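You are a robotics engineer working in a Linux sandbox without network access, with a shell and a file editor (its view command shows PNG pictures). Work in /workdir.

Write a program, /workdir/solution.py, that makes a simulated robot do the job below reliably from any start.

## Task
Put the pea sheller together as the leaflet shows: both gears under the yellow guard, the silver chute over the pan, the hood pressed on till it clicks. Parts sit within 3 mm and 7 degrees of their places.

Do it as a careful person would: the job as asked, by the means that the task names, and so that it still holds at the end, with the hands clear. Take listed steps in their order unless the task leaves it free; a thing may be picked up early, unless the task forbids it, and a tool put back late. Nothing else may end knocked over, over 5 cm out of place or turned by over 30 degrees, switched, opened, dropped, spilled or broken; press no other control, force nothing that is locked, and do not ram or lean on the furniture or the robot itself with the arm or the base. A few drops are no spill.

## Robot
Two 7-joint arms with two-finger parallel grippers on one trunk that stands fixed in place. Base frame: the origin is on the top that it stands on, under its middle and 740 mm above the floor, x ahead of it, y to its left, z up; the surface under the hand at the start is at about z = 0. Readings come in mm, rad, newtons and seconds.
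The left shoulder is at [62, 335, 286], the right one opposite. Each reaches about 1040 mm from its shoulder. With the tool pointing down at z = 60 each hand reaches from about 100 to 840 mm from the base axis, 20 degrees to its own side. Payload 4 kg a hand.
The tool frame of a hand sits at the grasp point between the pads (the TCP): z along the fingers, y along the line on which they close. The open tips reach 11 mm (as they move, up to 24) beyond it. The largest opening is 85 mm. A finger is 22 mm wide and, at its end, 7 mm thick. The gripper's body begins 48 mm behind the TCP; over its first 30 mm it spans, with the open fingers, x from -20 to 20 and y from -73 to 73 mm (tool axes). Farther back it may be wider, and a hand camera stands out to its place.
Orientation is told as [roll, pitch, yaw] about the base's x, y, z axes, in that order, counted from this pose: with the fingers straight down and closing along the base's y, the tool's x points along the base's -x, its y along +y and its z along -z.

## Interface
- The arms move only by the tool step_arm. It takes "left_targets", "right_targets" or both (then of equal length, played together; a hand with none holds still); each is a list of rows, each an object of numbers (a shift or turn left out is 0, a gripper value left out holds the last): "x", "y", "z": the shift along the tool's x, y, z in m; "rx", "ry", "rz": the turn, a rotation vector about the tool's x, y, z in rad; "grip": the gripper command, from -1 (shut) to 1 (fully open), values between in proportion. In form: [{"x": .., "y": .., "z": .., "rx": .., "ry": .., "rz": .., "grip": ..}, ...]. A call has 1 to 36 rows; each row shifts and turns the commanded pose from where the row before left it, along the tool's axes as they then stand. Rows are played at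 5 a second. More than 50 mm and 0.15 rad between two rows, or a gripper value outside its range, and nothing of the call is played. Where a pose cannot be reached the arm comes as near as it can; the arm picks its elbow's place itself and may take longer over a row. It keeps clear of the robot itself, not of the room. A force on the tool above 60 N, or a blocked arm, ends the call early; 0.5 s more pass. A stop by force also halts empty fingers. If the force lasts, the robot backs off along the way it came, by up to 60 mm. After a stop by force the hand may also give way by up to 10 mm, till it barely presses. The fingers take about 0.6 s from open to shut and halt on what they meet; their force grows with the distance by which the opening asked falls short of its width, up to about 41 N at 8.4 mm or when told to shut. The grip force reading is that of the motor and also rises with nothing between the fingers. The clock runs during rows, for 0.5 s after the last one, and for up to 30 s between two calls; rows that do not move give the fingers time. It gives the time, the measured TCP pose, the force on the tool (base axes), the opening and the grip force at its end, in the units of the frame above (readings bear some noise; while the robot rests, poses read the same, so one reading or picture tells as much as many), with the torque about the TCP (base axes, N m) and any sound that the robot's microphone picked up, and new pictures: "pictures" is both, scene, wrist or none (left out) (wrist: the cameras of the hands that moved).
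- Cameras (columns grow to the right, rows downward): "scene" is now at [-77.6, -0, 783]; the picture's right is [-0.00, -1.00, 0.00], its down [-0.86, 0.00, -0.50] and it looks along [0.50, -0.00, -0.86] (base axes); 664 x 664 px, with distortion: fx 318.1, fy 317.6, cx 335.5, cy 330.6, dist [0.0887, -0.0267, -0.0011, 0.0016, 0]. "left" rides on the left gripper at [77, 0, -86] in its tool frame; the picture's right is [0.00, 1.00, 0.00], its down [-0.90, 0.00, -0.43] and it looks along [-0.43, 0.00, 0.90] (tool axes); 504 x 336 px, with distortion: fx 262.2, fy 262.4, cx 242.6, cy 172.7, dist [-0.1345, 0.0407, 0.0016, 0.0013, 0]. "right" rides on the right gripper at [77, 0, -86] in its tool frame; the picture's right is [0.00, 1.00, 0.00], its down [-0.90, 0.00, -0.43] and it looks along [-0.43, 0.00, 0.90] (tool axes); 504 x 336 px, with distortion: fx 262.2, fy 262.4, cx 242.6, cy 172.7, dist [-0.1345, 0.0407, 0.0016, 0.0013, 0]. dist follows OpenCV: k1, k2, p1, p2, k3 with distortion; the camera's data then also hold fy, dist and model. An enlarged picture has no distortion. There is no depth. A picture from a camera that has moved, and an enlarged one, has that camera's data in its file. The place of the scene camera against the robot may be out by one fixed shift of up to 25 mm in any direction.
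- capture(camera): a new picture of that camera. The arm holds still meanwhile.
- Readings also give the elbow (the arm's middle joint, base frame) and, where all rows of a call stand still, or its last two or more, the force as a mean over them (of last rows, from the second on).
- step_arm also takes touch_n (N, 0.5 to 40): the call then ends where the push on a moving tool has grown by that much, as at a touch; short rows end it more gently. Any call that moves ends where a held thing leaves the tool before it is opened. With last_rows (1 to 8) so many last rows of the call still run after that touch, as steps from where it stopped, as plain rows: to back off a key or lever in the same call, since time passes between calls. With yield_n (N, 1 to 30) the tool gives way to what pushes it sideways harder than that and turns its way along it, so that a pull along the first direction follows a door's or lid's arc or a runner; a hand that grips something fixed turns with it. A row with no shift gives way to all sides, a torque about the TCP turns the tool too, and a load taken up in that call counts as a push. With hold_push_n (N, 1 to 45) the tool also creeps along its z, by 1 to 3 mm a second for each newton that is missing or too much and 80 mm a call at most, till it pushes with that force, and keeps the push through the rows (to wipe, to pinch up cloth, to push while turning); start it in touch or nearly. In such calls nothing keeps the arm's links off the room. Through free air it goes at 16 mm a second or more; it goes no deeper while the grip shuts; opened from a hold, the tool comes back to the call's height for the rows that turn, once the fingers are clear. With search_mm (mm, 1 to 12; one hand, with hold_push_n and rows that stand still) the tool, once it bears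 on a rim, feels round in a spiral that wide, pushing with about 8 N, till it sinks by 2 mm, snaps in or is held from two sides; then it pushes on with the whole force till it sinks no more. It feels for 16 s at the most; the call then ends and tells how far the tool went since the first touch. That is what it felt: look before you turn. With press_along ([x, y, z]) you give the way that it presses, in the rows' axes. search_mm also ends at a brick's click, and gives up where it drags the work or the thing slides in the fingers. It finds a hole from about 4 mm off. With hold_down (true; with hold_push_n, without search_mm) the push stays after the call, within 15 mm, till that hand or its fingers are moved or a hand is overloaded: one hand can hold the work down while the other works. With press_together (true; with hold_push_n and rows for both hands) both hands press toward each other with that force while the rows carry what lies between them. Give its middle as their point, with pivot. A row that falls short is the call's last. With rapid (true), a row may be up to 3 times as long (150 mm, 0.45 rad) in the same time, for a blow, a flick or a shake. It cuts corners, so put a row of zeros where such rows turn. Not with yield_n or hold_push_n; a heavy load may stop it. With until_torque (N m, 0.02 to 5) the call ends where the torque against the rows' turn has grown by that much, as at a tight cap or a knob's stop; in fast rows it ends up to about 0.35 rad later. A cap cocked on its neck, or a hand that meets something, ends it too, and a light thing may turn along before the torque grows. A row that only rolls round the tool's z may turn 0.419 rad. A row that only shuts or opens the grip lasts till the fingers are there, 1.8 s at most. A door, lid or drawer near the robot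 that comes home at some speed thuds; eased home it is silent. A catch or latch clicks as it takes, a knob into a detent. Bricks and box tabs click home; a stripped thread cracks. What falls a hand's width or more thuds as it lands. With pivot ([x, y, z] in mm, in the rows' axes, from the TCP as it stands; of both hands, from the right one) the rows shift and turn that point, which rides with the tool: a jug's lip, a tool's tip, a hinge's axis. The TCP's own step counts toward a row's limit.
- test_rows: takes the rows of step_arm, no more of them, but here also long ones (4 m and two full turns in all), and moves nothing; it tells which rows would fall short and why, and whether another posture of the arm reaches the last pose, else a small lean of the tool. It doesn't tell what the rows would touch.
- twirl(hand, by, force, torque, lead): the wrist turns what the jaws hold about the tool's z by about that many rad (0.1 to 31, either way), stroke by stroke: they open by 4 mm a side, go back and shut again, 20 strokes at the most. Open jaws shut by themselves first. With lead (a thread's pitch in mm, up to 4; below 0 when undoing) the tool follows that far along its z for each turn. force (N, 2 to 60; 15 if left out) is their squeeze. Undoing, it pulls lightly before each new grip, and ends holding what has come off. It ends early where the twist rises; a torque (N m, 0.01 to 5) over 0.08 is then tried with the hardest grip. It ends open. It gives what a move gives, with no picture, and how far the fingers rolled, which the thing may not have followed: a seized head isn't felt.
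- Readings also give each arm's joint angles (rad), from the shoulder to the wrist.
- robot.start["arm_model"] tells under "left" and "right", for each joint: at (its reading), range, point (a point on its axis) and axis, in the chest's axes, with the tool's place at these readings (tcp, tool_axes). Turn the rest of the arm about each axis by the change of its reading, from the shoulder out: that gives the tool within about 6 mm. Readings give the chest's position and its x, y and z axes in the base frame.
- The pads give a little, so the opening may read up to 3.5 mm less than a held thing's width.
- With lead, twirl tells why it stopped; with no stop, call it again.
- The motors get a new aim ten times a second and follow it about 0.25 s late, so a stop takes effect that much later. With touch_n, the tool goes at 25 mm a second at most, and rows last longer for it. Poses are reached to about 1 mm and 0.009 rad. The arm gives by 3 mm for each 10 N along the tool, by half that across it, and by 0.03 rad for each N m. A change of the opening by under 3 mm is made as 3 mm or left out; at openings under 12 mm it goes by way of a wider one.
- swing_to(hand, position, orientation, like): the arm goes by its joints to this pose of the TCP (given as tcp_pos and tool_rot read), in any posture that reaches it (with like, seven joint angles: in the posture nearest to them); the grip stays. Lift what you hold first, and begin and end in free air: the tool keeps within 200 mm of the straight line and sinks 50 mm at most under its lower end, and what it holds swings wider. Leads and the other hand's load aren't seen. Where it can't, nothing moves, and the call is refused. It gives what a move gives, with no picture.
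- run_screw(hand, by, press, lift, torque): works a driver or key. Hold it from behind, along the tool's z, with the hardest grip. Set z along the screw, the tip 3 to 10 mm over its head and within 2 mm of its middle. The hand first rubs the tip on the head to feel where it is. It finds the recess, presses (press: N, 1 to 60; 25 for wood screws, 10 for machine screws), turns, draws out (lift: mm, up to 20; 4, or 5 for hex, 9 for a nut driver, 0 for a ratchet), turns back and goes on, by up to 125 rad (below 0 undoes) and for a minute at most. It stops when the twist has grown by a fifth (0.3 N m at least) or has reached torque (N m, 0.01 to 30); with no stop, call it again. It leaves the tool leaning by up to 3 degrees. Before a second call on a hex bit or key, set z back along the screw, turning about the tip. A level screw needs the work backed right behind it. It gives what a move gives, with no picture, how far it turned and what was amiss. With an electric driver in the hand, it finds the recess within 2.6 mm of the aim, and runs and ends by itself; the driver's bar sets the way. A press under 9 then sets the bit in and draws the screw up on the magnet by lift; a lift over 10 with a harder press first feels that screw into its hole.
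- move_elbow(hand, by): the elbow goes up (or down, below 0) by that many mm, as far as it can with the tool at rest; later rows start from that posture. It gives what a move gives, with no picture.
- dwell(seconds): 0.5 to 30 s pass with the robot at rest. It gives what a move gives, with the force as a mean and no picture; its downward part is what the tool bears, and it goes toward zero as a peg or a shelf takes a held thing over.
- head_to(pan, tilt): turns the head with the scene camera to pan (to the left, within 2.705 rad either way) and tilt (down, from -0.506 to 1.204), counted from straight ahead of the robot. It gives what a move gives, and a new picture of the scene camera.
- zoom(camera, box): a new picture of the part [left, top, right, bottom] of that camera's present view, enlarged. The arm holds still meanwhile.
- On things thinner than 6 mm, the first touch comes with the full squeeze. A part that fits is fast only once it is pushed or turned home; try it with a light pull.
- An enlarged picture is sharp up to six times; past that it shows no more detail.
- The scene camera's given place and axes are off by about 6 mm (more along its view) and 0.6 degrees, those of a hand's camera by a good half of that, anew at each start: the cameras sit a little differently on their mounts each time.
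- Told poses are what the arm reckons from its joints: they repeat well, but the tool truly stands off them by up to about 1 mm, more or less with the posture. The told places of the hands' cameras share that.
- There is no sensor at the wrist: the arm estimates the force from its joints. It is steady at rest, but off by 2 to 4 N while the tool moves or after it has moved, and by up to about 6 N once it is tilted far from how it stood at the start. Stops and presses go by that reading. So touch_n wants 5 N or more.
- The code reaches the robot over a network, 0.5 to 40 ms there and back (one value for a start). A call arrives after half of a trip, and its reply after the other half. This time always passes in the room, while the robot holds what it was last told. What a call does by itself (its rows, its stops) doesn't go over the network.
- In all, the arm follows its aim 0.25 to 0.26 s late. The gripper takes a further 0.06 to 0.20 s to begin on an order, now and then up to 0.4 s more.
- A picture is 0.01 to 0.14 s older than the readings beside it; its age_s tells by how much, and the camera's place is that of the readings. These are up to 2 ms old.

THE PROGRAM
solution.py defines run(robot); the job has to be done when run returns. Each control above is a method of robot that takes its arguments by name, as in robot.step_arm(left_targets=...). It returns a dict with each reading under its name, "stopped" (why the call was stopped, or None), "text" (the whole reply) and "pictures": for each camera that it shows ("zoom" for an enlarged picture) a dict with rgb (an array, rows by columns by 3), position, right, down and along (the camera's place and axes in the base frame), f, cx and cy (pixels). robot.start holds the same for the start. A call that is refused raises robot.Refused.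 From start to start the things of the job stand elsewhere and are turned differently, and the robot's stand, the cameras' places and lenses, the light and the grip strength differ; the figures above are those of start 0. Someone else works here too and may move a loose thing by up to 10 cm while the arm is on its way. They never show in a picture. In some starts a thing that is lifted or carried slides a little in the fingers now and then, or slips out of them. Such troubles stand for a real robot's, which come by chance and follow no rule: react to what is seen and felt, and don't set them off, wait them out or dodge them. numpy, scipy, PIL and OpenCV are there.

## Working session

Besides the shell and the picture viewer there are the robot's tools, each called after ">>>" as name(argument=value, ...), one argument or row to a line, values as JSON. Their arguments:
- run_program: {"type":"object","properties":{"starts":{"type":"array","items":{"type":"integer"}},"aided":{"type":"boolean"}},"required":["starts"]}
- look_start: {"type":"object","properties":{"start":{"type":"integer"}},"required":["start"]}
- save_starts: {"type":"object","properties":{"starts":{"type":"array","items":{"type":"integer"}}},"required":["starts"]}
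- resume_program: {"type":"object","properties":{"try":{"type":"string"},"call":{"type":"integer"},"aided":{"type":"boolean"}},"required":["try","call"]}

Start 0 reads:
t: 0.0
left_tcp_pos: [364.8, 92.8, 399.2]
left_tool_rot: [0.002, 0.0, 0.0]
left_force: [0.0, 0.0, 0.0]
left_ft_torque: [0.0, 0.0, 0.0]
left_gripper_width: 85.2
left_grip_force: 0.1
left_joint angles: [0.48, 0.183, -0.227, 1.365, 0.042, 1.599, 2.44]
left_elbow: [128.9, 300.0, 700.2]
right_tcp_pos: [371.5, -271.5, 373.4]
right_tool_rot: [0.0, 0.0, 0.0]
right_force: [0.0, 0.0, 0.0]
right_ft_torque: [0.0, 0.0, 0.0]
right_gripper_width: 85.2
right_grip_force: 0.0
right_joint angles: [2.019, -0.473, 1.262, 1.665, 0.45, 1.625, 2.374]
right_elbow: [149.8, -493.9, 663.0]
chest position: [0.0, -0.2, 285.9]
chest axes: [[1.0, 0.0004, 0.0], [-0.0004, 1.0, 0.0], [0.0, 0.0, 1.0]]
head pan, tilt: [0.0, 1.044]
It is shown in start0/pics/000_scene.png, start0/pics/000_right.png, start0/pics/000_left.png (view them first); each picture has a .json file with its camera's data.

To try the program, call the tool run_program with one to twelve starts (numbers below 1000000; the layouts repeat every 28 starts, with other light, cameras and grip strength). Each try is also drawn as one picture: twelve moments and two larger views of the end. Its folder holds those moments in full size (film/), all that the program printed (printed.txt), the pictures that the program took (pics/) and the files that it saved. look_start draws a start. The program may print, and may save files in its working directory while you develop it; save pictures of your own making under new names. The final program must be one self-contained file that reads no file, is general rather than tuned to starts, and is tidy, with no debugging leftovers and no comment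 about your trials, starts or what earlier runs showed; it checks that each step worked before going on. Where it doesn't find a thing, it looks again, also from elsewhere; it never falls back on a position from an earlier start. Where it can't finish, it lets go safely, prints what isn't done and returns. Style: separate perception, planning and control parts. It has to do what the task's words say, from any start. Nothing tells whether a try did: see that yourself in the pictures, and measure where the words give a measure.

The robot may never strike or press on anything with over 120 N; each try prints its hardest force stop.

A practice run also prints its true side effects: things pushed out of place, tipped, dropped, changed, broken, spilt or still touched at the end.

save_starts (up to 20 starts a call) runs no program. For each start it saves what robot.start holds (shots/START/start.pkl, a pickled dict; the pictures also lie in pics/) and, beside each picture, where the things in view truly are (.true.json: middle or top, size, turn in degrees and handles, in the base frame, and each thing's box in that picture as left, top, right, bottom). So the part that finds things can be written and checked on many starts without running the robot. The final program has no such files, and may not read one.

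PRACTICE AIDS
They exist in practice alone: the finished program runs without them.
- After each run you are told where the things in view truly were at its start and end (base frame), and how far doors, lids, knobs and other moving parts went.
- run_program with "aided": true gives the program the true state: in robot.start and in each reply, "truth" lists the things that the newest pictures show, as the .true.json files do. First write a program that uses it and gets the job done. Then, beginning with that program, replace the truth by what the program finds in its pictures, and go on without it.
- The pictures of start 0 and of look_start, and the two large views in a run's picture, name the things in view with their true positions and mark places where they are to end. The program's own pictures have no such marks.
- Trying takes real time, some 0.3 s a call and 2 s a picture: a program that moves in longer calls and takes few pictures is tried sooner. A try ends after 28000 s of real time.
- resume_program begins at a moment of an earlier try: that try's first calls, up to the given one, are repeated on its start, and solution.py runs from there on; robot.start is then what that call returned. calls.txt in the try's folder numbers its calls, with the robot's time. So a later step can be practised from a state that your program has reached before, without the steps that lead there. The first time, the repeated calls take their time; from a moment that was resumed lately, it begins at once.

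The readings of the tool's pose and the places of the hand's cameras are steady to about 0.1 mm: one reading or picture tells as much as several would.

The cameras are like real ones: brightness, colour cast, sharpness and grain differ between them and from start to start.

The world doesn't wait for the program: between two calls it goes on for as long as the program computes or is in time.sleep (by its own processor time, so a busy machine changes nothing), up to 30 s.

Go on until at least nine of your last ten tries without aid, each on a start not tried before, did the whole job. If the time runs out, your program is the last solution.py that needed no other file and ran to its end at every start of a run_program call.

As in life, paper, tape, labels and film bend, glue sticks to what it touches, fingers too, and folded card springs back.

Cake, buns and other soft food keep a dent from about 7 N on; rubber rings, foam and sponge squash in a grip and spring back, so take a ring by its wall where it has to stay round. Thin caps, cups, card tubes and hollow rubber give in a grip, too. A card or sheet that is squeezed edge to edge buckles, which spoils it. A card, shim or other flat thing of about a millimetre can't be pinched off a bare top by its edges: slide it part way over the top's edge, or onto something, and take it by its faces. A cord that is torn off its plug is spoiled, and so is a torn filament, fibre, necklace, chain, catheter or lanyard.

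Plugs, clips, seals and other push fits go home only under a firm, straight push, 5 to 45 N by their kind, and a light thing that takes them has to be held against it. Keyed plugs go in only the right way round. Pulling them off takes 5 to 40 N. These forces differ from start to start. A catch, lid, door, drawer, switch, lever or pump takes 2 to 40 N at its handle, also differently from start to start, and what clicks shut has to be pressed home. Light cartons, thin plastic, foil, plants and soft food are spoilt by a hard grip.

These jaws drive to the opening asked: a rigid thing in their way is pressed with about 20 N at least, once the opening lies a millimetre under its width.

```bash
cd /workdir; ls -laR . | head -50; nproc; free -g; python3 -c "import sys,numpy,scipy,cv2,PIL;print(sys.version,numpy.__version__,scipy.__version__,cv2.__version__,PIL.__version__)"; pip list 2>/dev/null
```

```text
.:
total 16
drwxr-xr-x  4 agent agent 4096 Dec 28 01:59 .
drwxr-xr-x 22 root  root  4096 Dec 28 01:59 ..
drwxr-xr-x  2 agent agent 4096 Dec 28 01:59 pics
drwxr-xr-x  3 agent agent 4096 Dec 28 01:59 start0

./pics:
total 8
drwxr-xr-x 2 agent agent 4096 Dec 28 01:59 .
drwxr-xr-x 4 agent agent 4096 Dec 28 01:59 ..

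./start0:
total 12
drwxr-xr-x 3 agent agent 4096 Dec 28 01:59 .
drwxr-xr-x 4 agent agent 4096 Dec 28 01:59 ..
drwxr-xr-x 2 agent agent 4096 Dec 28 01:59 pics

./start0/pics:
total 1068
drwxr-xr-x 2 agent agent   4096 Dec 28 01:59 .
drwxr-xr-x 3 agent agent   4096 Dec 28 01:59 ..
-rw-r--r-- 1 agent agent    268 Jan  1  1970 000_left.json
-rw-r--r-- 1 agent agent 257356 Jan  1  1970 000_left.png
-rw-r--r-- 1 agent agent    273 Jan  1  1970 000_right.json
-rw-r--r-- 1 agent agent 224591 Jan  1  1970 000_right.png
-rw-r--r-- 1 agent agent    269 Jan  1  1970 000_scene.json
-rw-r--r-- 1 agent agent 587507 Jan  1  1970 000_scene.png
2
               total        used        free      shared  buff/cache   available
Mem:               3           0           3           0           0           3
Swap:              0           0           0
3.13.15 (main, Aug  5 2026, 12:25:43) [GCC 15.3.0] 2.3.5 1.16.1 4.12.0 12.3.0
```

View /workdir/start0/pics/000_scene.png

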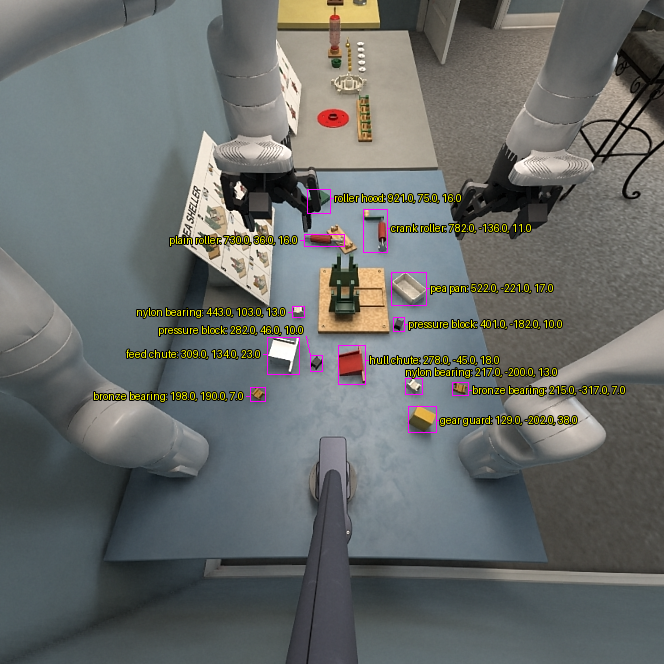

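View /workdir/start0/pics/000_right.png

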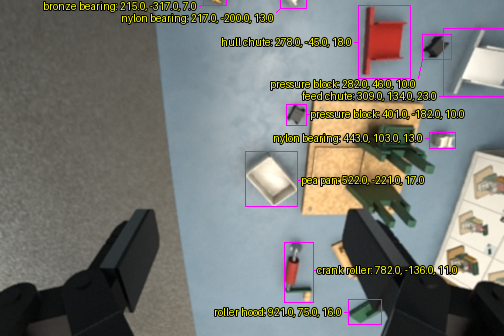

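View /workdir/start0/pics/000_left.png

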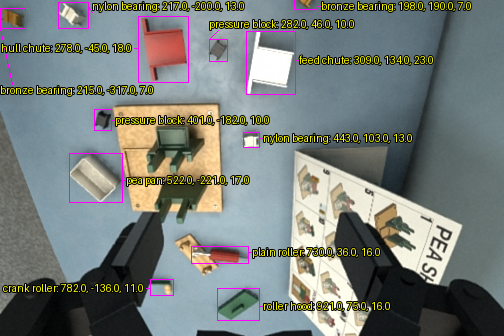

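>>> save_starts(
  starts=[0,1,2,3,4,5,6,7,8,9,10,11,12,13,14,15,16,17,18,19],
)

```text
shots/0: start.pkl, pics/000_scene.true.json, pics/000_right.true.json, pics/000_left.true.json
shots/1: start.pkl, pics/000_scene.true.json, pics/000_right.true.json, pics/000_left.true.json
shots/2: start.pkl, pics/000_scene.true.json, pics/000_right.true.json, pics/000_left.true.json
shots/3: start.pkl, pics/000_scene.true.json, pics/000_right.true.json, pics/000_left.true.json
shots/4: start.pkl, pics/000_scene.true.json, pics/000_right.true.json, pics/000_left.true.json
shots/5: start.pkl, pics/000_scene.true.json, pics/000_right.true.json, pics/000_left.true.json
shots/6: start.pkl, pics/000_scene.true.json, pics/000_right.true.json, pics/000_left.true.json
shots/7: start.pkl, pics/000_scene.true.json, pics/000_right.true.json, pics/000_left.true.json
shots/8: start.pkl, pics/000_scene.true.json, pics/000_right.true.json, pics/000_left.true.json
shots/9: start.pkl, pics/000_scene.true.json, pics/000_right.true.json, pics/000_left.true.json
shots/10: start.pkl, pics/000_scene.true.json, pics/000_right.true.json, pics/000_left.true.json
shots/11: start.pkl, pics/000_scene.true.json, pics/000_right.true.json, pics/000_left.true.json
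shots/12: start.pkl, pics/000_scene.true.json, pics/000_right.true.json, pics/000_left.true.json
shots/13: start.pkl, pics/000_scene.true.json, pics/000_right.true.json, pics/000_left.true.json
shots/14: start.pkl, pics/000_scene.true.json, pics/000_right.true.json, pics/000_left.true.json
shots/15: start.pkl, pics/000_scene.true.json, pics/000_right.true.json, pics/000_left.true.json
shots/16: start.pkl, pics/000_scene.true.json, pics/000_right.true.json, pics/000_left.true.json
shots/17: start.pkl, pics/000_scene.true.json, pics/000_right.true.json, pics/000_left.true.json
shots/18: start.pkl, pics/000_scene.true.json, pics/000_right.true.json, pics/000_left.true.json
shots/19: start.pkl, pics/000_scene.true.json, pics/000_right.true.json, pics/000_left.true.json
```

```bash
cd /workdir; cat start0/pics/*.json; ls -R shots | head -40
```

```text
{"position": [288.0, 92.7, 485.3], "right": [-0.0002, 1.0, 0.0007], "down": [0.903, -0.0001, 0.4296], "along": [0.4296, 0.0007, -0.903], "f": 262.2, "cx": 242.6, "cy": 172.7, "fy": 262.4, "dist": [-0.1345, 0.0407, 0.0016, 0.0013, 0], "model": "radial", "age_s": 0.026}{"position": [295.0, -271.4, 460.4], "right": [0.0001, 1.0, -0.0002], "down": [0.9027, -0.0001, 0.4303], "along": [0.4303, -0.0002, -0.9027], "f": 262.2, "cx": 242.6, "cy": 172.7, "fy": 262.4, "dist": [-0.1345, 0.0407, 0.0016, 0.0013, 0], "model": "radial", "age_s": 0.038}{"position": [-77.6, -0.0, 783.0], "right": [-0.0001, -1.0, 0.0], "down": [-0.864, 0.0001, -0.5034], "along": [0.5034, -0.0001, -0.864], "f": 318.1, "cx": 335.5, "cy": 330.6, "fy": 317.6, "dist": [0.0887, -0.0267, -0.0011, 0.0016, 0], "model": "radial", "age_s": 0.037}shots:
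0
1
10
11
12
13
14
15
16
17
18
19
2
3
4
5
6
7
8
9

shots/0:
pics
start.pkl

shots/0/pics:
000_left.json
000_left.png
000_left.true.json
000_right.json
000_right.png
000_right.true.json
000_scene.json
000_scene.png
000_scene.true.json

shots/1:
pics
start.pkl
```

```bash
cd /workdir; cat shots/0/pics/000_scene.true.json; echo; python3 -c "
import pickle
d=pickle.load(open('shots/0/start.pkl','rb'))
for k,v in d.items():
    if k=='pictures':
        for c,p in v.items(): print(c,{a:(b if a!='rgb' else b.shape) for a,b in p.items()})
    else: print(k,':',v)
"
```

```text
{"time_s": 0.0, "things": [{"name": "pea pan", "centre": [522.0, -221.0, 17.0], "size": [57.0, 87.0, 34.0], "yaw": 130.0, "tilt": 0, "foot_top_z": [0.0, 34.0], "box": [391, 272, 426, 305]}, {"name": "bronze bearing", "centre": [198.0, 190.0, 7.0], "size": [19.0, 29.0, 14.0], "yaw": -35.0, "tilt": 0, "foot_top_z": [0.0, 14.0], "box": [250, 387, 265, 401]}, {"name": "bronze bearing", "centre": [215.0, -317.0, 7.0], "size": [19.0, 29.0, 14.0], "yaw": 159.0, "tilt": 0, "foot_top_z": [0.0, 14.0], "box": [452, 382, 468, 395]}, {"name": "nylon bearing", "centre": [217.0, -200.0, 13.0], "size": [19.0, 29.0, 27.0], "yaw": 136.0, "tilt": 0, "foot_top_z": [0.0, 27.0], "box": [405, 378, 422, 394]}, {"name": "nylon bearing", "centre": [443.0, 103.0, 13.0], "size": [19.0, 29.0, 27.0], "yaw": -175.0, "tilt": 0, "foot_top_z": [0.0, 27.0], "box": [292, 306, 304, 317]}, {"name": "pressure block", "centre": [282.0, 46.0, 10.0], "size": [19.0, 29.0, 20.0], "yaw": -125.0, "tilt": 0, "foot_top_z": [0.0, 20.0], "box": [310, 355, 322, 371]}, {"name": "pressure block", "centre": [401.0, -182.0, 10.0], "size": [19.0, 29.0, 20.0], "yaw": 64.0, "tilt": 0, "foot_top_z": [0.0, 20.0], "box": [393, 317, 404, 331]}, {"name": "crank roller",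 "centre": [782.0, -136.0, 11.0], "size": [184.0, 25.0, 75.0], "yaw": -2.0, "tilt": 87, "foot_top_z": [-4.0, 26.0], "box": [363, 209, 387, 252]}, {"name": "plain roller", "centre": [730.0, 36.0, 16.0], "size": [135.0, 25.0, 25.0], "yaw": 77.0, "tilt": 6, "foot_top_z": [-3.0, 34.0], "box": [304, 234, 344, 246]}, {"name": "feed chute", "centre": [309.0, 134.0, 23.0], "size": [103.0, 63.0, 46.0], "yaw": 171.0, "tilt": 0, "foot_top_z": [0.0, 46.0], "box": [267, 337, 299, 374]}, {"name": "hull chute", "centre": [278.0, -45.0, 18.0], "size": [103.0, 63.0, 36.0], "yaw": 4.0, "tilt": 0, "foot_top_z": [0.0, 36.0], "box": [338, 345, 365, 384]}, {"name": "gear guard", "centre": [129.0, -202.0, 38.0], "size": [24.0, 42.0, 75.0], "yaw": -29.0, "tilt": 0, "foot_top_z": [0.0, 75.0], "box": [408, 406, 436, 432]}, {"name": "roller hood", "centre": [921.0, 75.0, 16.0], "size": [117.0, 53.0, 31.0], "yaw": 137.0, "tilt": 0, "foot_top_z": [0.0, 31.0], "box": [307, 189, 330, 213]}]}
stopped : None
text : t: 0.0
left_tcp_pos: [364.8, 92.8, 399.2]
left_tool_rot: [0.002, 0.0, 0.0]
left_force: [0.0, 0.0, 0.0]
left_ft_torque: [0.0, 0.0, 0.0]
left_gripper_width: 85.2
left_grip_force: 0.1
left_joint angles: [0.48, 0.183, -0.227, 1.365, 0.042, 1.599, 2.44]
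left_elbow: [128.9, 300.0, 700.2]
right_tcp_pos: [371.5, -271.5, 373.4]
right_tool_rot: [0.0, 0.0, 0.0]
right_force: [0.0, 0.0, 0.0]
right_ft_torque: [0.0, 0.0, 0.0]
right_gripper_width: 85.2
right_grip_force: 0.0
right_joint angles: [2.019, -0.473, 1.262, 1.665, 0.45, 1.625, 2.374]
right_elbow: [149.8, -493.9, 663.0]
chest position: [0.0, -0.2, 285.9]
chest axes: [[1.0, 0.0004, 0.0], [-0.0004, 1.0, 0.0], [0.0, 0.0, 1.0]]
head pan, tilt: [0.0, 1.044]
t : 0.0
left_tcp_pos : [364.8, 92.8, 399.2]
left_tool_rot : [0.002, 0.0, 0.0]
left_force : [0.0, 0.0, 0.0]
left_ft_torque : [0.0, 0.0, 0.0]
left_gripper_width : 85.2
left_grip_force : 0.1
left_joint angles : [0.48, 0.183, -0.227, 1.365, 0.042, 1.599, 2.44]
left_elbow : [128.9, 300.0, 700.2]
right_tcp_pos : [371.5, -271.5, 373.4]
right_tool_rot : [0.0, 0.0, 0.0]
right_force : [0.0, 0.0, 0.0]
right_ft_torque : [0.0, 0.0, 0.0]
right_gripper_width : 85.2
right_grip_force : 0.0
right_joint angles : [2.019, -0.473, 1.262, 1.665, 0.45, 1.625, 2.374]
right_elbow : [149.8, -493.9, 663.0]
chest position : [0.0, -0.2, 285.9]
chest axes : [[1.0, 0.0004, 0.0], [-0.0004, 1.0, 0.0], [0.0, 0.0, 1.0]]
head pan, tilt : [0.0, 1.044]
scene {'position': array([-77.6,  -0. , 783. ]), 'right': array([-1.e-04, -1.e+00,  0.e+00]), 'down': array([-8.640e-01,  1.000e-04, -5.034e-01]), 'along': array([ 5.034e-01, -1.000e-04, -8.640e-01]), 'f': 318.1, 'cx': 335.5, 'cy': 330.6, 'fy': 317.6, 'dist': array([ 0.0887, -0.0267, -0.0011,  0.0016,  0.    ]), 'model': 'radial', 'age_s': 0.037, 'rgb': (664, 664, 3)}
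right {'position': array([ 295. , -271.4,  460.4]), 'right': array([ 1.e-04,  1.e+00, -2.e-04]), 'down': array([ 9.027e-01, -1.000e-04,  4.303e-01]), 'along': array([ 4.303e-01, -2.000e-04, -9.027e-01]), 'f': 262.2, 'cx': 242.6, 'cy': 172.7, 'fy': 262.4, 'dist': array([-0.1345,  0.0407,  0.0016,  0.0013,  0.    ]), 'model': 'radial', 'age_s': 0.038, 'rgb': (336, 504, 3)}
left {'position': array([288. ,  92.7, 485.3]), 'right': array([-2.e-04,  1.e+00,  7.e-04]), 'down': array([ 9.030e-01, -1.000e-04,  4.296e-01]), 'along': array([ 4.296e-01,  7.000e-04, -9.030e-01]), 'f': 262.2, 'cx': 242.6, 'cy': 172.7, 'fy': 262.4, 'dist': array([-0.1345,  0.0407,  0.0016,  0.0013,  0.    ]), 'model': 'radial', 'age_s': 0.026, 'rgb': (336, 504, 3)}
arm_model : {'left': {'at': [0.47927, 0.18256, -0.22724, 1.3652, 0.04136, 1.59942, 2.4398], 'range': [[-3.05433, 3.05433], [-2.19911, 2.19911], [-3.05433, 3.05433], [0.03491, 2.53073], [-3.05433, 3.05433], [-2.04204, 2.04204], [-3.05433, 3.05433]], 'point': [[60.0, 330.0, -128.3], [62.5, 334.8, 0.0], [99.3, 322.8, 206.9], [129.1, 300.3, 414.1], [284.1, 161.0, 420.1], [364.8, 92.5, 423.0], [364.7, 92.5, 255.5]], 'axis': [[0.0, 0.0, -1.0], [0.4612, 0.8873, 0.0], [0.1611, -0.0837, 0.9834], [0.6459, 0.7624, -0.0409], [0.7634, -0.6453, 0.0276], [0.6455, 0.7637, 0.0004], [-0.0005, 0.0009, -1.0]], 'slides': [False, False, False, False, False, False, False], 'tcp': [364.6, 92.6, 113.5], 'tool_axes': [[-1.0, -0.0001, 0.0005], [-0.0001, 1.0, 0.0009], [-0.0005, 0.0009, -1.0]]}, 'right': {'at': [2.01935, -0.47333, 1.26135, 1.66504, 0.44995, 1.6249, 2.374], 'range': [[-3.05433, 3.05433], [-2.19911, 2.19911], [-3.05433, 3.05433], [0.03491, 2.53073], [-3.05433, 3.05433], [-2.04204, 2.04204], [-3.05433, 3.05433]], 'point': [[60.0, -330.0, -128.3], [64.8, -327.7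, 0.0], [112.2, -411.3, 187.3], [149.7, -493.7, 377.3], [295.4, -345.2, 391.4], [371.4, -271.7, 397.2], [371.4, -271.5, 229.7]], 'axis': [[0.0, 0.0, 1.0], [-0.9011, -0.4337, 0.0], [-0.1977, 0.4108, -0.89], [-0.6421, 0.6318, 0.4342], [-0.7188, -0.6931, -0.0544], [-0.6941, 0.7198, -0.0001], [-0.0003, -0.0002, 1.0]], 'slides': [False, False, False, False, False, False, False], 'tcp': [371.4, -271.5, 87.7], 'tool_axes': [[-1.0, 0.0004, -0.0003], [0.0004, 1.0, 0.0002], [0.0003, 0.0002, -1.0]]}}
```

>>> save_starts(
  starts=[20,21,22,23,24,25,26,27],
)

```text
shots/20: start.pkl, pics/000_scene.true.json, pics/000_right.true.json, pics/000_left.true.json
shots/21: start.pkl, pics/000_scene.true.json, pics/000_right.true.json, pics/000_left.true.json
shots/22: start.pkl, pics/000_scene.true.json, pics/000_right.true.json, pics/000_left.true.json
shots/23: start.pkl, pics/000_scene.true.json, pics/000_right.true.json, pics/000_left.true.json
shots/24: start.pkl, pics/000_scene.true.json, pics/000_right.true.json, pics/000_left.true.json
shots/25: start.pkl, pics/000_scene.true.json, pics/000_right.true.json, pics/000_left.true.json
shots/26: start.pkl, pics/000_scene.true.json, pics/000_right.true.json, pics/000_left.true.json
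shots/27: start.pkl, pics/000_scene.true.json, pics/000_right.true.json, pics/000_left.true.json
```

```bash
cd /workdir; mkdir -p dev view; cat > dev/mont.py <<'E'
import sys,pickle,numpy as np,cv2
def load(s): return pickle.load(open(f'/workdir/shots/{s}/start.pkl','rb'))
for k in range(0,28,6):
    ims=[]
    for s in range(k,min(k+6,28)):
        im=load(s)['pictures']['scene']['rgb'][100:560,60:620].copy()
        im=cv2.resize(im,None,fx=1.15,fy=1.15,interpolation=cv2.INTER_CUBIC)
        cv2.putText(im,str(s),(10,30),0,1,(255,255,0),2)
        ims.append(im)
    while len(ims)<6: ims.append(ims[0]*0)
    m=np.vstack([np.hstack(ims[:3]),np.hstack(ims[3:])])
    cv2.imwrite(f'/workdir/view/m{k}.png',m[...,::-1])
E
python3 dev/mont.py
python3 - <<'E'
import json
for s in range(28):
    th={}
    d=json.load(open(f'/workdir/shots/{s}/pics/000_scene.true.json'))['things']
    print(s,len(d),' | '.join(f"{t['name'][:2]}{t['name'].split()[1][0]} {t['centre'][0]:.0f},{t['centre'][1]:.0f},{t['centre'][2]:.0f} y{t['yaw']:.0f} t{t['tilt']}" for t in d))
E
```

```text
0 13 pep 522,-221,17 y130 t0 | brb 198,190,7 y-35 t0 | brb 215,-317,7 y159 t0 | nyb 217,-200,13 y136 t0 | nyb 443,103,13 y-175 t0 | prb 282,46,10 y-125 t0 | prb 401,-182,10 y64 t0 | crr 782,-136,11 y-2 t87 | plr 730,36,16 y77 t6 | fec 309,134,23 y171 t0 | huc 278,-45,18 y4 t0 | geg 129,-202,38 y-29 t0 | roh 921,75,16 y137 t0Traceback (most recent call last):
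  File "<stdin>", line 5, in <module>
  File "<stdin>", line 5, in <genexpr>
IndexError: list index out of range
```

View /workdir/view/m0.png

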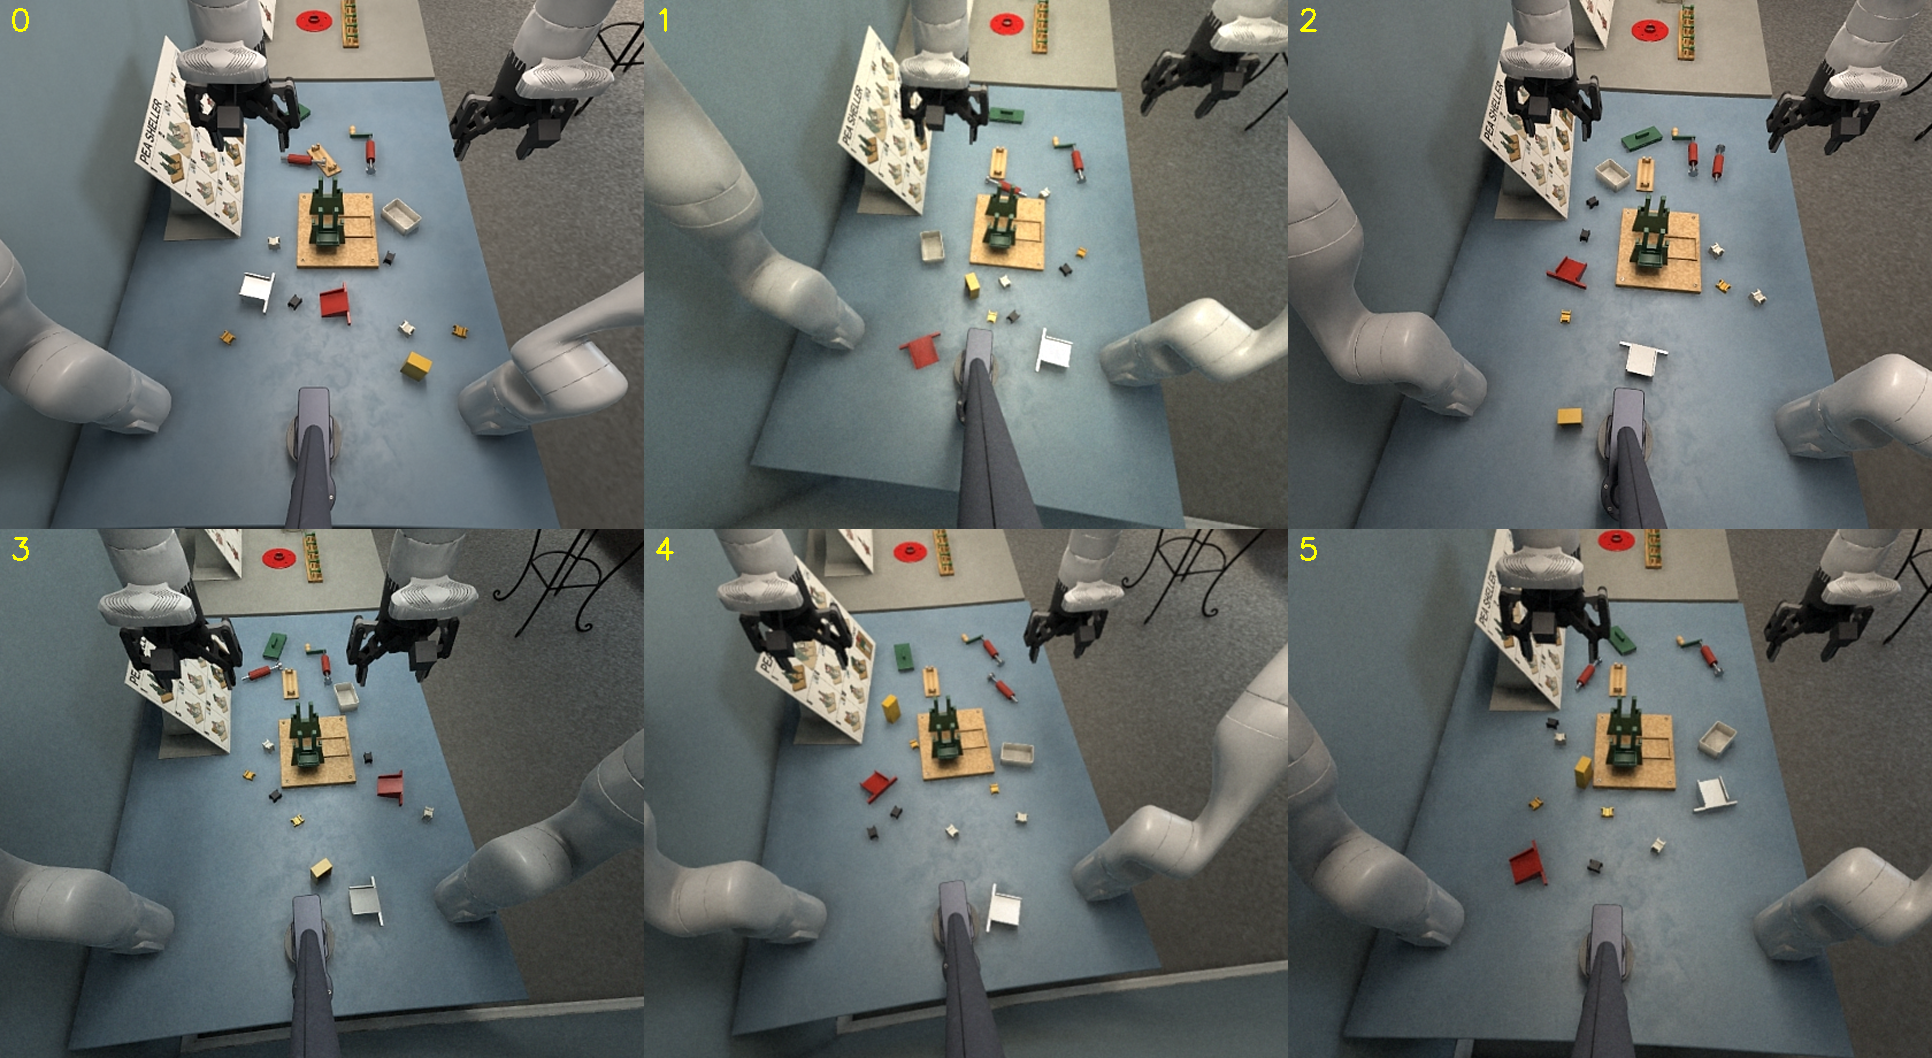

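```bash
cd /workdir; python3 - <<'E'
import json,collections
by=collections.defaultdict(list)
for s in range(28):
    seen=set()
    for c in ['scene','left','right']:
        for t in json.load(open(f'/workdir/shots/{s}/pics/000_{c}.true.json'))['things']:
            k=(t['name'],tuple(t['centre']))
            if k in seen: continue
            seen.add(k); by[t['name']].append((s,t))
for n,l in by.items():
    print(n,len(l),set(tuple(t['size']) for s,t in l))
    print('  ',' | '.join(f"{s}: {t['centre'][0]:.0f},{t['centre'][1]:.0f},{t['centre'][2]:.0f} y{t['yaw']:.0f} t{t['tilt']}" for s,t in l))
    print(set(k for s,t in l for k in t))
E
```

```text
pea pan 28 {(57.0, 87.0, 34.0)}
   0: 522,-221,17 y130 t0 | 1: 307,151,17 y-75 t0 | 2: 666,82,17 y-43 t0 | 3: 675,-165,17 y97 t0 | 4: 419,-224,17 y165 t0 | 5: 521,-265,17 y-128 t0 | 6: 498,-290,17 y-84 t0 | 7: 459,-239,17 y3 t0 | 8: 760,-273,17 y33 t0 | 9: 741,96,17 y-28 t0 | 10: 551,-242,17 y-46 t0 | 11: 678,106,17 y-105 t0 | 12: 584,-292,17 y24 t0 | 13: 488,-283,17 y-7 t0 | 14: 495,-285,17 y-179 t0 | 15: 689,-196,17 y-180 t0 | 16: 674,-106,17 y4 t0 | 17: 845,114,17 y-168 t0 | 18: 511,105,17 y60 t0 | 19: 639,-235,17 y-88 t0 | 20: 457,-77,17 y-113 t0 | 21: 794,137,17 y92 t0 | 22: 429,-244,17 y15 t0 | 23: 629,-206,17 y-86 t0 | 24: 895,-21,17 y174 t0 | 25: 557,88,17 y0 t0 | 26: 354,-206,17 y0 t0 | 27: 374,153,17 y55 t0
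{'tilt', 'yaw', 'box', 'size', 'foot_top_z', 'name', 'centre'}
bronze bearing 56 {(19.0, 29.0, 14.0)}
   0: 198,190,7 y-35 t0 | 0: 215,-317,7 y159 t0 | 1: 342,-256,7 y-114 t0 | 1: 132,-28,7 y-97 t0 | 2: 350,-207,7 y143 t0 | 2: 236,149,7 y-89 t0 | 3: 423,131,7 y151 t0 | 3: 278,9,7 y29 t0 | 4: 501,62,7 y-74 t0 | 4: 326,-145,7 y91 t0 | 5: 326,176,7 y47 t0 | 5: 309,7,7 y-179 t0 | 6: 170,-44,7 y-110 t0 | 6: 474,-204,7 y-156 t0 | 7: 353,21,7 y75 t0 | 7: 237,30,7 y88 t0 | 8: 318,-99,7 y-75 t0 | 8: 290,-258,7 y-5 t0 | 9: 453,159,7 y157 t0 | 9: 285,-84,7 y-90 t0 | 10: 325,68,7 y128 t0 | 10: 126,84,7 y-106 t0 | 11: 513,-319,7 y21 t0 | 11: 328,59,7 y-35 t0 | 12: 569,-207,7 y-171 t0 | 12: 406,167,7 y-62 t0 | 13: 48,-98,7 y-29 t0 | 13: 536,-193,7 y-155 t0 | 14: 370,-236,7 y89 t0 | 14: 525,98,7 y-129 t0 | 15: 311,-68,7 y27 t0 | 15: 288,-145,7 y-154 t0 | 16: 260,-67,7 y83 t0 | 16: 454,-250,7 y176 t0 | 17: 463,123,7 y-66 t0 | 17: 348,-336,7 y148 t0 | 18: 263,34,7 y-41 t0 | 18: 390,240,7 y140 t0 | 19: 271,-180,7 y177 t0 | 19: 325,-192,7 y23 t0 | 20: 27,206,7 y60 t0 | 20: 254,109,7 y123 t0 | 21: 315,-99,7 y-116 t0 | 21: 554,-262,7 y69 t0 | 22: 310,48,7 y53 t0 | 22: 296,246,7 y150 t0 | 23: 276,-50,7 y-144 t0 | 23: 260,80,7 y-143 t0 | 24: 564,-220,7 y-113 t0 | 24: 236,-141,7 y131 t0 | 25: 356,92,7 y-65 t0 | 25: 354,211,7 y60 t0 | 26: 536,-198,7 y-134 t0 | 26: 319,8,7 y75 t0 | 27: 464,-287,7 y-58 t0 | 27: 181,-131,7 y109 t0
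{'tilt', 'yaw', 'box', 'size', 'foot_top_z', 'name', 'centre'}
nylon bearing 56 {(19.0, 29.0, 27.0)}
   0: 217,-200,13 y136 t0 | 0: 443,103,13 y-175 t0 | 1: 228,-53,13 y-55 t0 | 1: 525,-154,13 y42 t0 | 2: 443,-194,13 y-50 t0 | 2: 323,-278,13 y-57 t0 | 3: 510,76,13 y-46 t0 | 3: 267,-318,13 y-114 t0 | 4: 215,-16,13 y-54 t0 | 4: 228,-198,13 y-17 t0 | 5: 516,135,13 y1 t0 | 5: 225,-106,13 y-125 t0 | 6: 183,-206,13 y82 t0 | 6: 468,152,13 y126 t0 | 7: 285,247,13 y-132 t0 | 7: 456,-52,13 y139 t0 | 8: 333,148,13 y36 t0 | 8: 485,158,13 y-100 t0 | 9: 307,184,13 y15 t0 | 9: 341,32,13 y7 t0 | 10: 198,100,13 y22 t0 | 10: 30,-228,13 y-113 t0 | 11: 195,-130,13 y71 t0 | 11: 137,-74,13 y-171 t0 | 12: 310,170,13 y88 t0 | 12: 185,45,13 y-87 t0 | 13: 284,-197,13 y60 t0 | 13: 157,111,13 y63 t0 | 14: 392,120,13 y-59 t0 | 14: 435,-206,13 y-46 t0 | 15: 599,-195,13 y-38 t0 | 15: 411,192,13 y145 t0 | 16: 365,86,13 y-94 t0 | 16: 116,1,13 y178 t0 | 17: 351,-228,13 y95 t0 | 17: 183,45,13 y118 t0 | 18: 421,132,13 y-145 t0 | 18: 349,-55,13 y-157 t0 | 19: 301,44,13 y83 t0 | 19: 154,-203,13 y0 t0 | 20: 106,-209,13 y-35 t0 | 20: 135,164,13 y-47 t0 | 21: 495,-239,13 y-46 t0 | 21: 453,82,13 y177 t0 | 22: 310,-23,13 y154 t0 | 22: 254,80,13 y-31 t0 | 23: 174,-91,13 y78 t0 | 23: 445,216,13 y151 t0 | 24: 165,-229,13 y-83 t0 | 24: 293,-7,13 y-159 t0 | 25: 401,-238,13 y-75 t0 | 25: 233,124,13 y45 t0 | 26: 337,206,13 y43 t0 | 26: 282,69,13 y81 t0 | 27: 541,-206,13 y93 t0 | 27: 475,-226,13 y-98 t0
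{'tilt', 'yaw', 'box', 'size', 'foot_top_z', 'name', 'centre'}
pressure block 56 {(19.0, 29.0, 20.0)}
   0: 282,46,10 y-125 t0 | 0: 401,-182,10 y64 t0 | 1: 139,-80,10 y-132 t0 | 1: 284,-212,10 y-53 t0 | 2: 571,128,10 y40 t0 | 2: 461,135,10 y82 t0 | 3: 452,-199,10 y-91 t0 | 3: 352,62,10 y-141 t0 | 4: 288,121,10 y58 t0 | 4: 240,182,10 y105 t0 | 5: 569,162,10 y-13 t0 | 5: 178,30,10 y-19 t0 | 6: 193,162,10 y127 t0 | 6: 324,-190,10 y38 t0 | 7: 319,169,10 y77 t0 | 7: 388,164,10 y-54 t0 | 8: 254,-128,10 y6 t0 | 8: 364,-210,10 y-91 t0 | 9: 141,132,10 y62 t0 | 9: 324,-19,10 y-131 t0 | 10: 293,4,10 y111 t0 | 10: 123,-175,10 y-1 t0 | 11: 492,-263,10 y162 t0 | 11: 270,-173,10 y12 t0 | 12: 200,-224,10 y102 t0 | 12: 534,145,10 y-12 t0 | 13: 191,50,10 y41 t0 | 13: 396,76,10 y-70 t0 | 14: 116,9,10 y83 t0 | 14: 348,73,10 y81 t0 | 15: 477,95,10 y96 t0 | 15: 261,-27,10 y-119 t0 | 16: 588,127,10 y133 t0 | 16: 174,144,10 y-100 t0 | 17: 567,-242,10 y-84 t0 | 17: 449,-245,10 y-43 t0 | 18: 153,83,10 y140 t0 | 18: 372,83,10 y-159 t0 | 19: 130,-289,10 y39 t0 | 19: 483,109,10 y-109 t0 | 20: 276,334,10 y101 t0 | 20: 109,35,10 y-83 t0 | 21: 436,187,10 y166 t0 | 21: 77,-53,10 y158 t0 | 22: 453,128,10 y-170 t0 | 22: 368,158,10 y-13 t0 | 23: 411,-216,10 y139 t0 | 23: 368,195,10 y47 t0 | 24: 441,162,10 y163 t0 | 24: 532,103,10 y46 t0 | 25: 467,-230,10 y-111 t0 | 25: 219,-151,10 y117 t0 | 26: 190,-43,10 y-17 t0 | 26: 540,78,10 y91 t0 | 27: 502,120,10 y135 t0 | 27: 321,-1,10 y55 t0
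{'tilt', 'yaw', 'box', 'size', 'foot_top_z', 'name', 'centre'}
crank roller 28 {(184.0, 25.0, 75.0)}
   0: 782,-136,11 y-2 t87 | 1: 675,-226,11 y9 t87 | 2: 791,-118,11 y0 t87 | 3: 841,-93,11 y0 t87 | 4: 863,-196,11 y19 t87 | 5: 845,-247,11 y18 t87 | 6: 760,-95,11 y-1 t87 | 7: 216,-404,11 y-81 t87 | 8: 854,-118,11 y-1 t87 | 9: 772,-251,11 y-27 t87 | 10: 755,-193,11 y-9 t87 | 11: 744,-121,11 y-16 t87 | 12: 836,-207,11 y20 t87 | 13: 778,-226,11 y24 t87 | 14: 818,-189,11 y34 t87 | 15: 855,-134,11 y-13 t87 | 16: 866,-182,11 y-10 t87 | 17: 867,-151,11 y-27 t87 | 18: 751,-153,11 y-34 t87 | 19: 851,-145,11 y9 t87 | 20: 178,-404,11 y-94 t87 | 21: 765,-188,11 y8 t87 | 22: 758,-133,11 y-1 t87 | 23: 840,-151,11 y-3 t87 | 24: 871,-134,11 y5 t87 | 25: 767,-179,11 y18 t87 | 26: 859,-128,11 y-7 t87 | 27: 859,-209,11 y3 t87
{'tilt', 'yaw', 'box', 'size', 'foot_top_z', 'name', 'centre'}
plain roller 28 {(135.0, 25.0, 25.0)}
   0: 730,36,16 y77 t6 | 1: 543,-40,13 y-113 t26 | 2: 741,-213,13 y173 t37 | 3: 809,91,13 y113 t19 | 4: 676,-235,13 y-152 t37 | 5: 756,79,13 y155 t37 | 6: 453,61,13 y-2 t4 | 7: 383,-395,18 y-173 t6 | 8: 730,66,13 y160 t37 | 9: 642,-25,13 y-95 t37 | 10: 634,67,13 y149 t37 | 11: 450,92,13 y-150 t37 | 12: 958,14,13 y108 t37 | 13: 720,89,13 y-153 t37 | 14: 756,130,13 y-8 t37 | 15: 777,30,13 y-177 t26 | 16: 899,8,13 y-48 t37 | 17: 691,-171,13 y76 t37 | 18: 919,-24,13 y-158 t37 | 19: 824,37,13 y-162 t140 | 20: 71,-118,13 y38 t37 | 21: 579,76,13 y151 t37 | 22: 605,-221,13 y82 t37 | 23: 498,138,13 y-161 t37 | 24: 919,97,13 y37 t37 | 25: 546,-119,17 y128 t6 | 26: 778,114,13 y-103 t38 | 27: 702,-179,13 y100 t37
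{'tilt', 'yaw', 'box', 'size', 'foot_top_z', 'name', 'centre'}
feed chute 28 {(103.0, 63.0, 46.0)}
   0: 309,134,23 y171 t0 | 1: 62,-175,23 y-11 t0 | 2: 151,-24,23 y-97 t0 | 3: 69,-125,23 y-179 t0 | 4: 16,-110,23 y-19 t0 | 5: 357,-233,23 y105 t0 | 6: 51,-190,23 y-77 t0 | 7: 106,210,23 y-54 t0 | 8: 99,-182,23 y11 t0 | 9: 200,-112,23 y105 t0 | 10: 369,-235,23 y-91 t0 | 11: 257,-23,23 y84 t0 | 12: 56,-142,23 y42 t0 | 13: 182,-276,23 y-1 t0 | 14: 273,-20,23 y-175 t0 | 15: 270,259,23 y155 t0 | 16: 106,-150,23 y43 t0 | 17: 56,-137,23 y37 t0 | 18: 230,-312,23 y73 t0 | 19: 99,80,23 y83 t0 | 20: 299,218,23 y-22 t0 | 21: 171,-171,23 y125 t0 | 22: 188,-86,23 y26 t0 | 23: 314,-251,23 y-148 t0 | 24: 269,81,23 y-8 t0 | 25: 54,-131,23 y-101 t0 | 26: 168,203,23 y-63 t0 | 27: 252,226,23 y-174 t0
{'tilt', 'yaw', 'box', 'size', 'foot_top_z', 'name', 'centre'}
hull chute 28 {(103.0, 63.0, 36.0)}
   0: 278,-45,18 y4 t0 | 1: 28,128,18 y117 t0 | 2: 355,154,18 y-106 t0 | 3: 355,-241,18 y-12 t0 | 4: 380,174,18 y-48 t0 | 5: 172,175,18 y22 t0 | 6: 314,-24,18 y-162 t0 | 7: 388,240,18 y-174 t0 | 8: 164,192,18 y52 t0 | 9: 179,33,18 y-98 t0 | 10: 182,-44,18 y2 t0 | 11: 121,87,18 y34 t0 | 12: 394,-244,18 y143 t0 | 13: 444,155,18 y-12 t0 | 14: 251,-190,18 y113 t0 | 15: 184,122,18 y-69 t0 | 16: 279,-244,18 y172 t0 | 17: 221,-44,18 y5 t0 | 18: 189,-55,18 y-11 t0 | 19: 275,-41,18 y-87 t0 | 20: 453,60,18 y-129 t0 | 21: 338,-202,18 y167 t0 | 22: 249,-273,18 y-152 t0 | 23: 119,10,18 y-72 t0 | 24: 378,-343,18 y-166 t0 | 25: 187,-36,18 y-16 t0 | 26: 206,-296,18 y125 t0 | 27: 223,98,18 y-95 t0
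{'tilt', 'yaw', 'box', 'size', 'foot_top_z', 'name', 'centre'}
gear guard 28 {(24.0, 42.0, 75.0)}
   0: 129,-202,38 y-29 t0 | 1: 196,30,38 y116 t0 | 2: 24,102,38 y-172 t0 | 3: 135,-37,38 y-149 t0 | 4: 611,117,38 y51 t0 | 5: 397,66,38 y67 t0 | 6: 196,-97,38 y106 t0 | 7: 522,92,38 y10 t0 | 8: 485,-181,38 y156 t0 | 9: 379,-176,38 y-59 t0 | 10: 490,128,38 y-57 t0 | 11: 264,114,38 y24 t0 | 12: 523,83,38 y5 t0 | 13: 373,-240,38 y-34 t0 | 14: 298,129,38 y-68 t0 | 15: 392,-248,38 y-175 t0 | 16: 255,9,38 y170 t0 | 17: 398,122,38 y-167 t0 | 18: 239,150,38 y120 t0 | 19: 175,37,38 y167 t0 | 20: 489,196,38 y-39 t0 | 21: 291,15,38 y78 t0 | 22: 92,-55,38 y176 t0 | 23: 129,-247,38 y-87 t0 | 24: 137,50,38 y-166 t0 | 25: 325,-179,38 y53 t0 | 26: 274,-110,38 y-159 t0 | 27: 473,63,38 y106 t0
{'tilt', 'yaw', 'box', 'size', 'foot_top_z', 'name', 'centre'}
roller hood 28 {(117.0, 53.0, 31.0)}
   0: 921,75,16 y137 t0 | 1: 851,-21,16 y87 t0 | 2: 832,9,16 y-57 t0 | 3: 935,45,16 y-18 t0 | 4: 860,71,16 y-176 t0 | 5: 909,-11,16 y32 t0 | 6: 751,-309,16 y150 t0 | 7: 466,-504,16 y-84 t0 | 8: 915,97,16 y13 t0 | 9: 893,-41,16 y-55 t0 | 10: 998,-75,16 y-70 t0 | 11: 888,50,16 y142 t0 | 12: 710,129,16 y-28 t0 | 13: 863,22,16 y139 t0 | 14: 868,26,16 y88 t0 | 15: 929,-24,16 y5 t0 | 16: 686,95,16 y-166 t0 | 17: 691,97,16 y46 t0 | 18: 778,90,16 y-90 t0 | 19: 656,99,16 y2 t0 | 20: 386,-349,16 y125 t0 | 21: 973,58,16 y-56 t0 | 22: 867,94,16 y-152 t0 | 23: 847,87,16 y-165 t0 | 24: 667,89,16 y149 t0 | 25: 830,-23,16 y146 t0 | 26: 660,-170,16 y74 t0 | 27: 793,97,16 y22 t0
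{'tilt', 'yaw', 'box', 'size', 'foot_top_z', 'name', 'centre'}
leaflet 10 {(420.0, 193.0, 265.0)}
   1: 621,311,133 y4 t0 | 2: 712,303,133 y5 t0 | 4: 743,284,133 y-7 t0 | 12: 767,305,133 y3 t0 | 13: 781,275,133 y3 t0 | 14: 733,262,133 y0 t0 | 15: 719,251,133 y5 t0 | 16: 795,281,133 y0 t0 | 17: 691,306,133 y5 t0 | 20: 568,-384,133 y-87 t0
{'tilt', 'yaw', 'box', 'size', 'foot_top_z', 'name', 'centre'}
roller rest 4 {(120.0, 48.0, 27.0)}
   7: 324,-381,14 y-86 t0 | 13: 690,-10,14 y0 t0 | 20: 290,-340,14 y-90 t0 | 25: 590,-22,14 y18 t0
{'tilt', 'yaw', 'box', 'size', 'foot_top_z', 'name', 'centre'}
```

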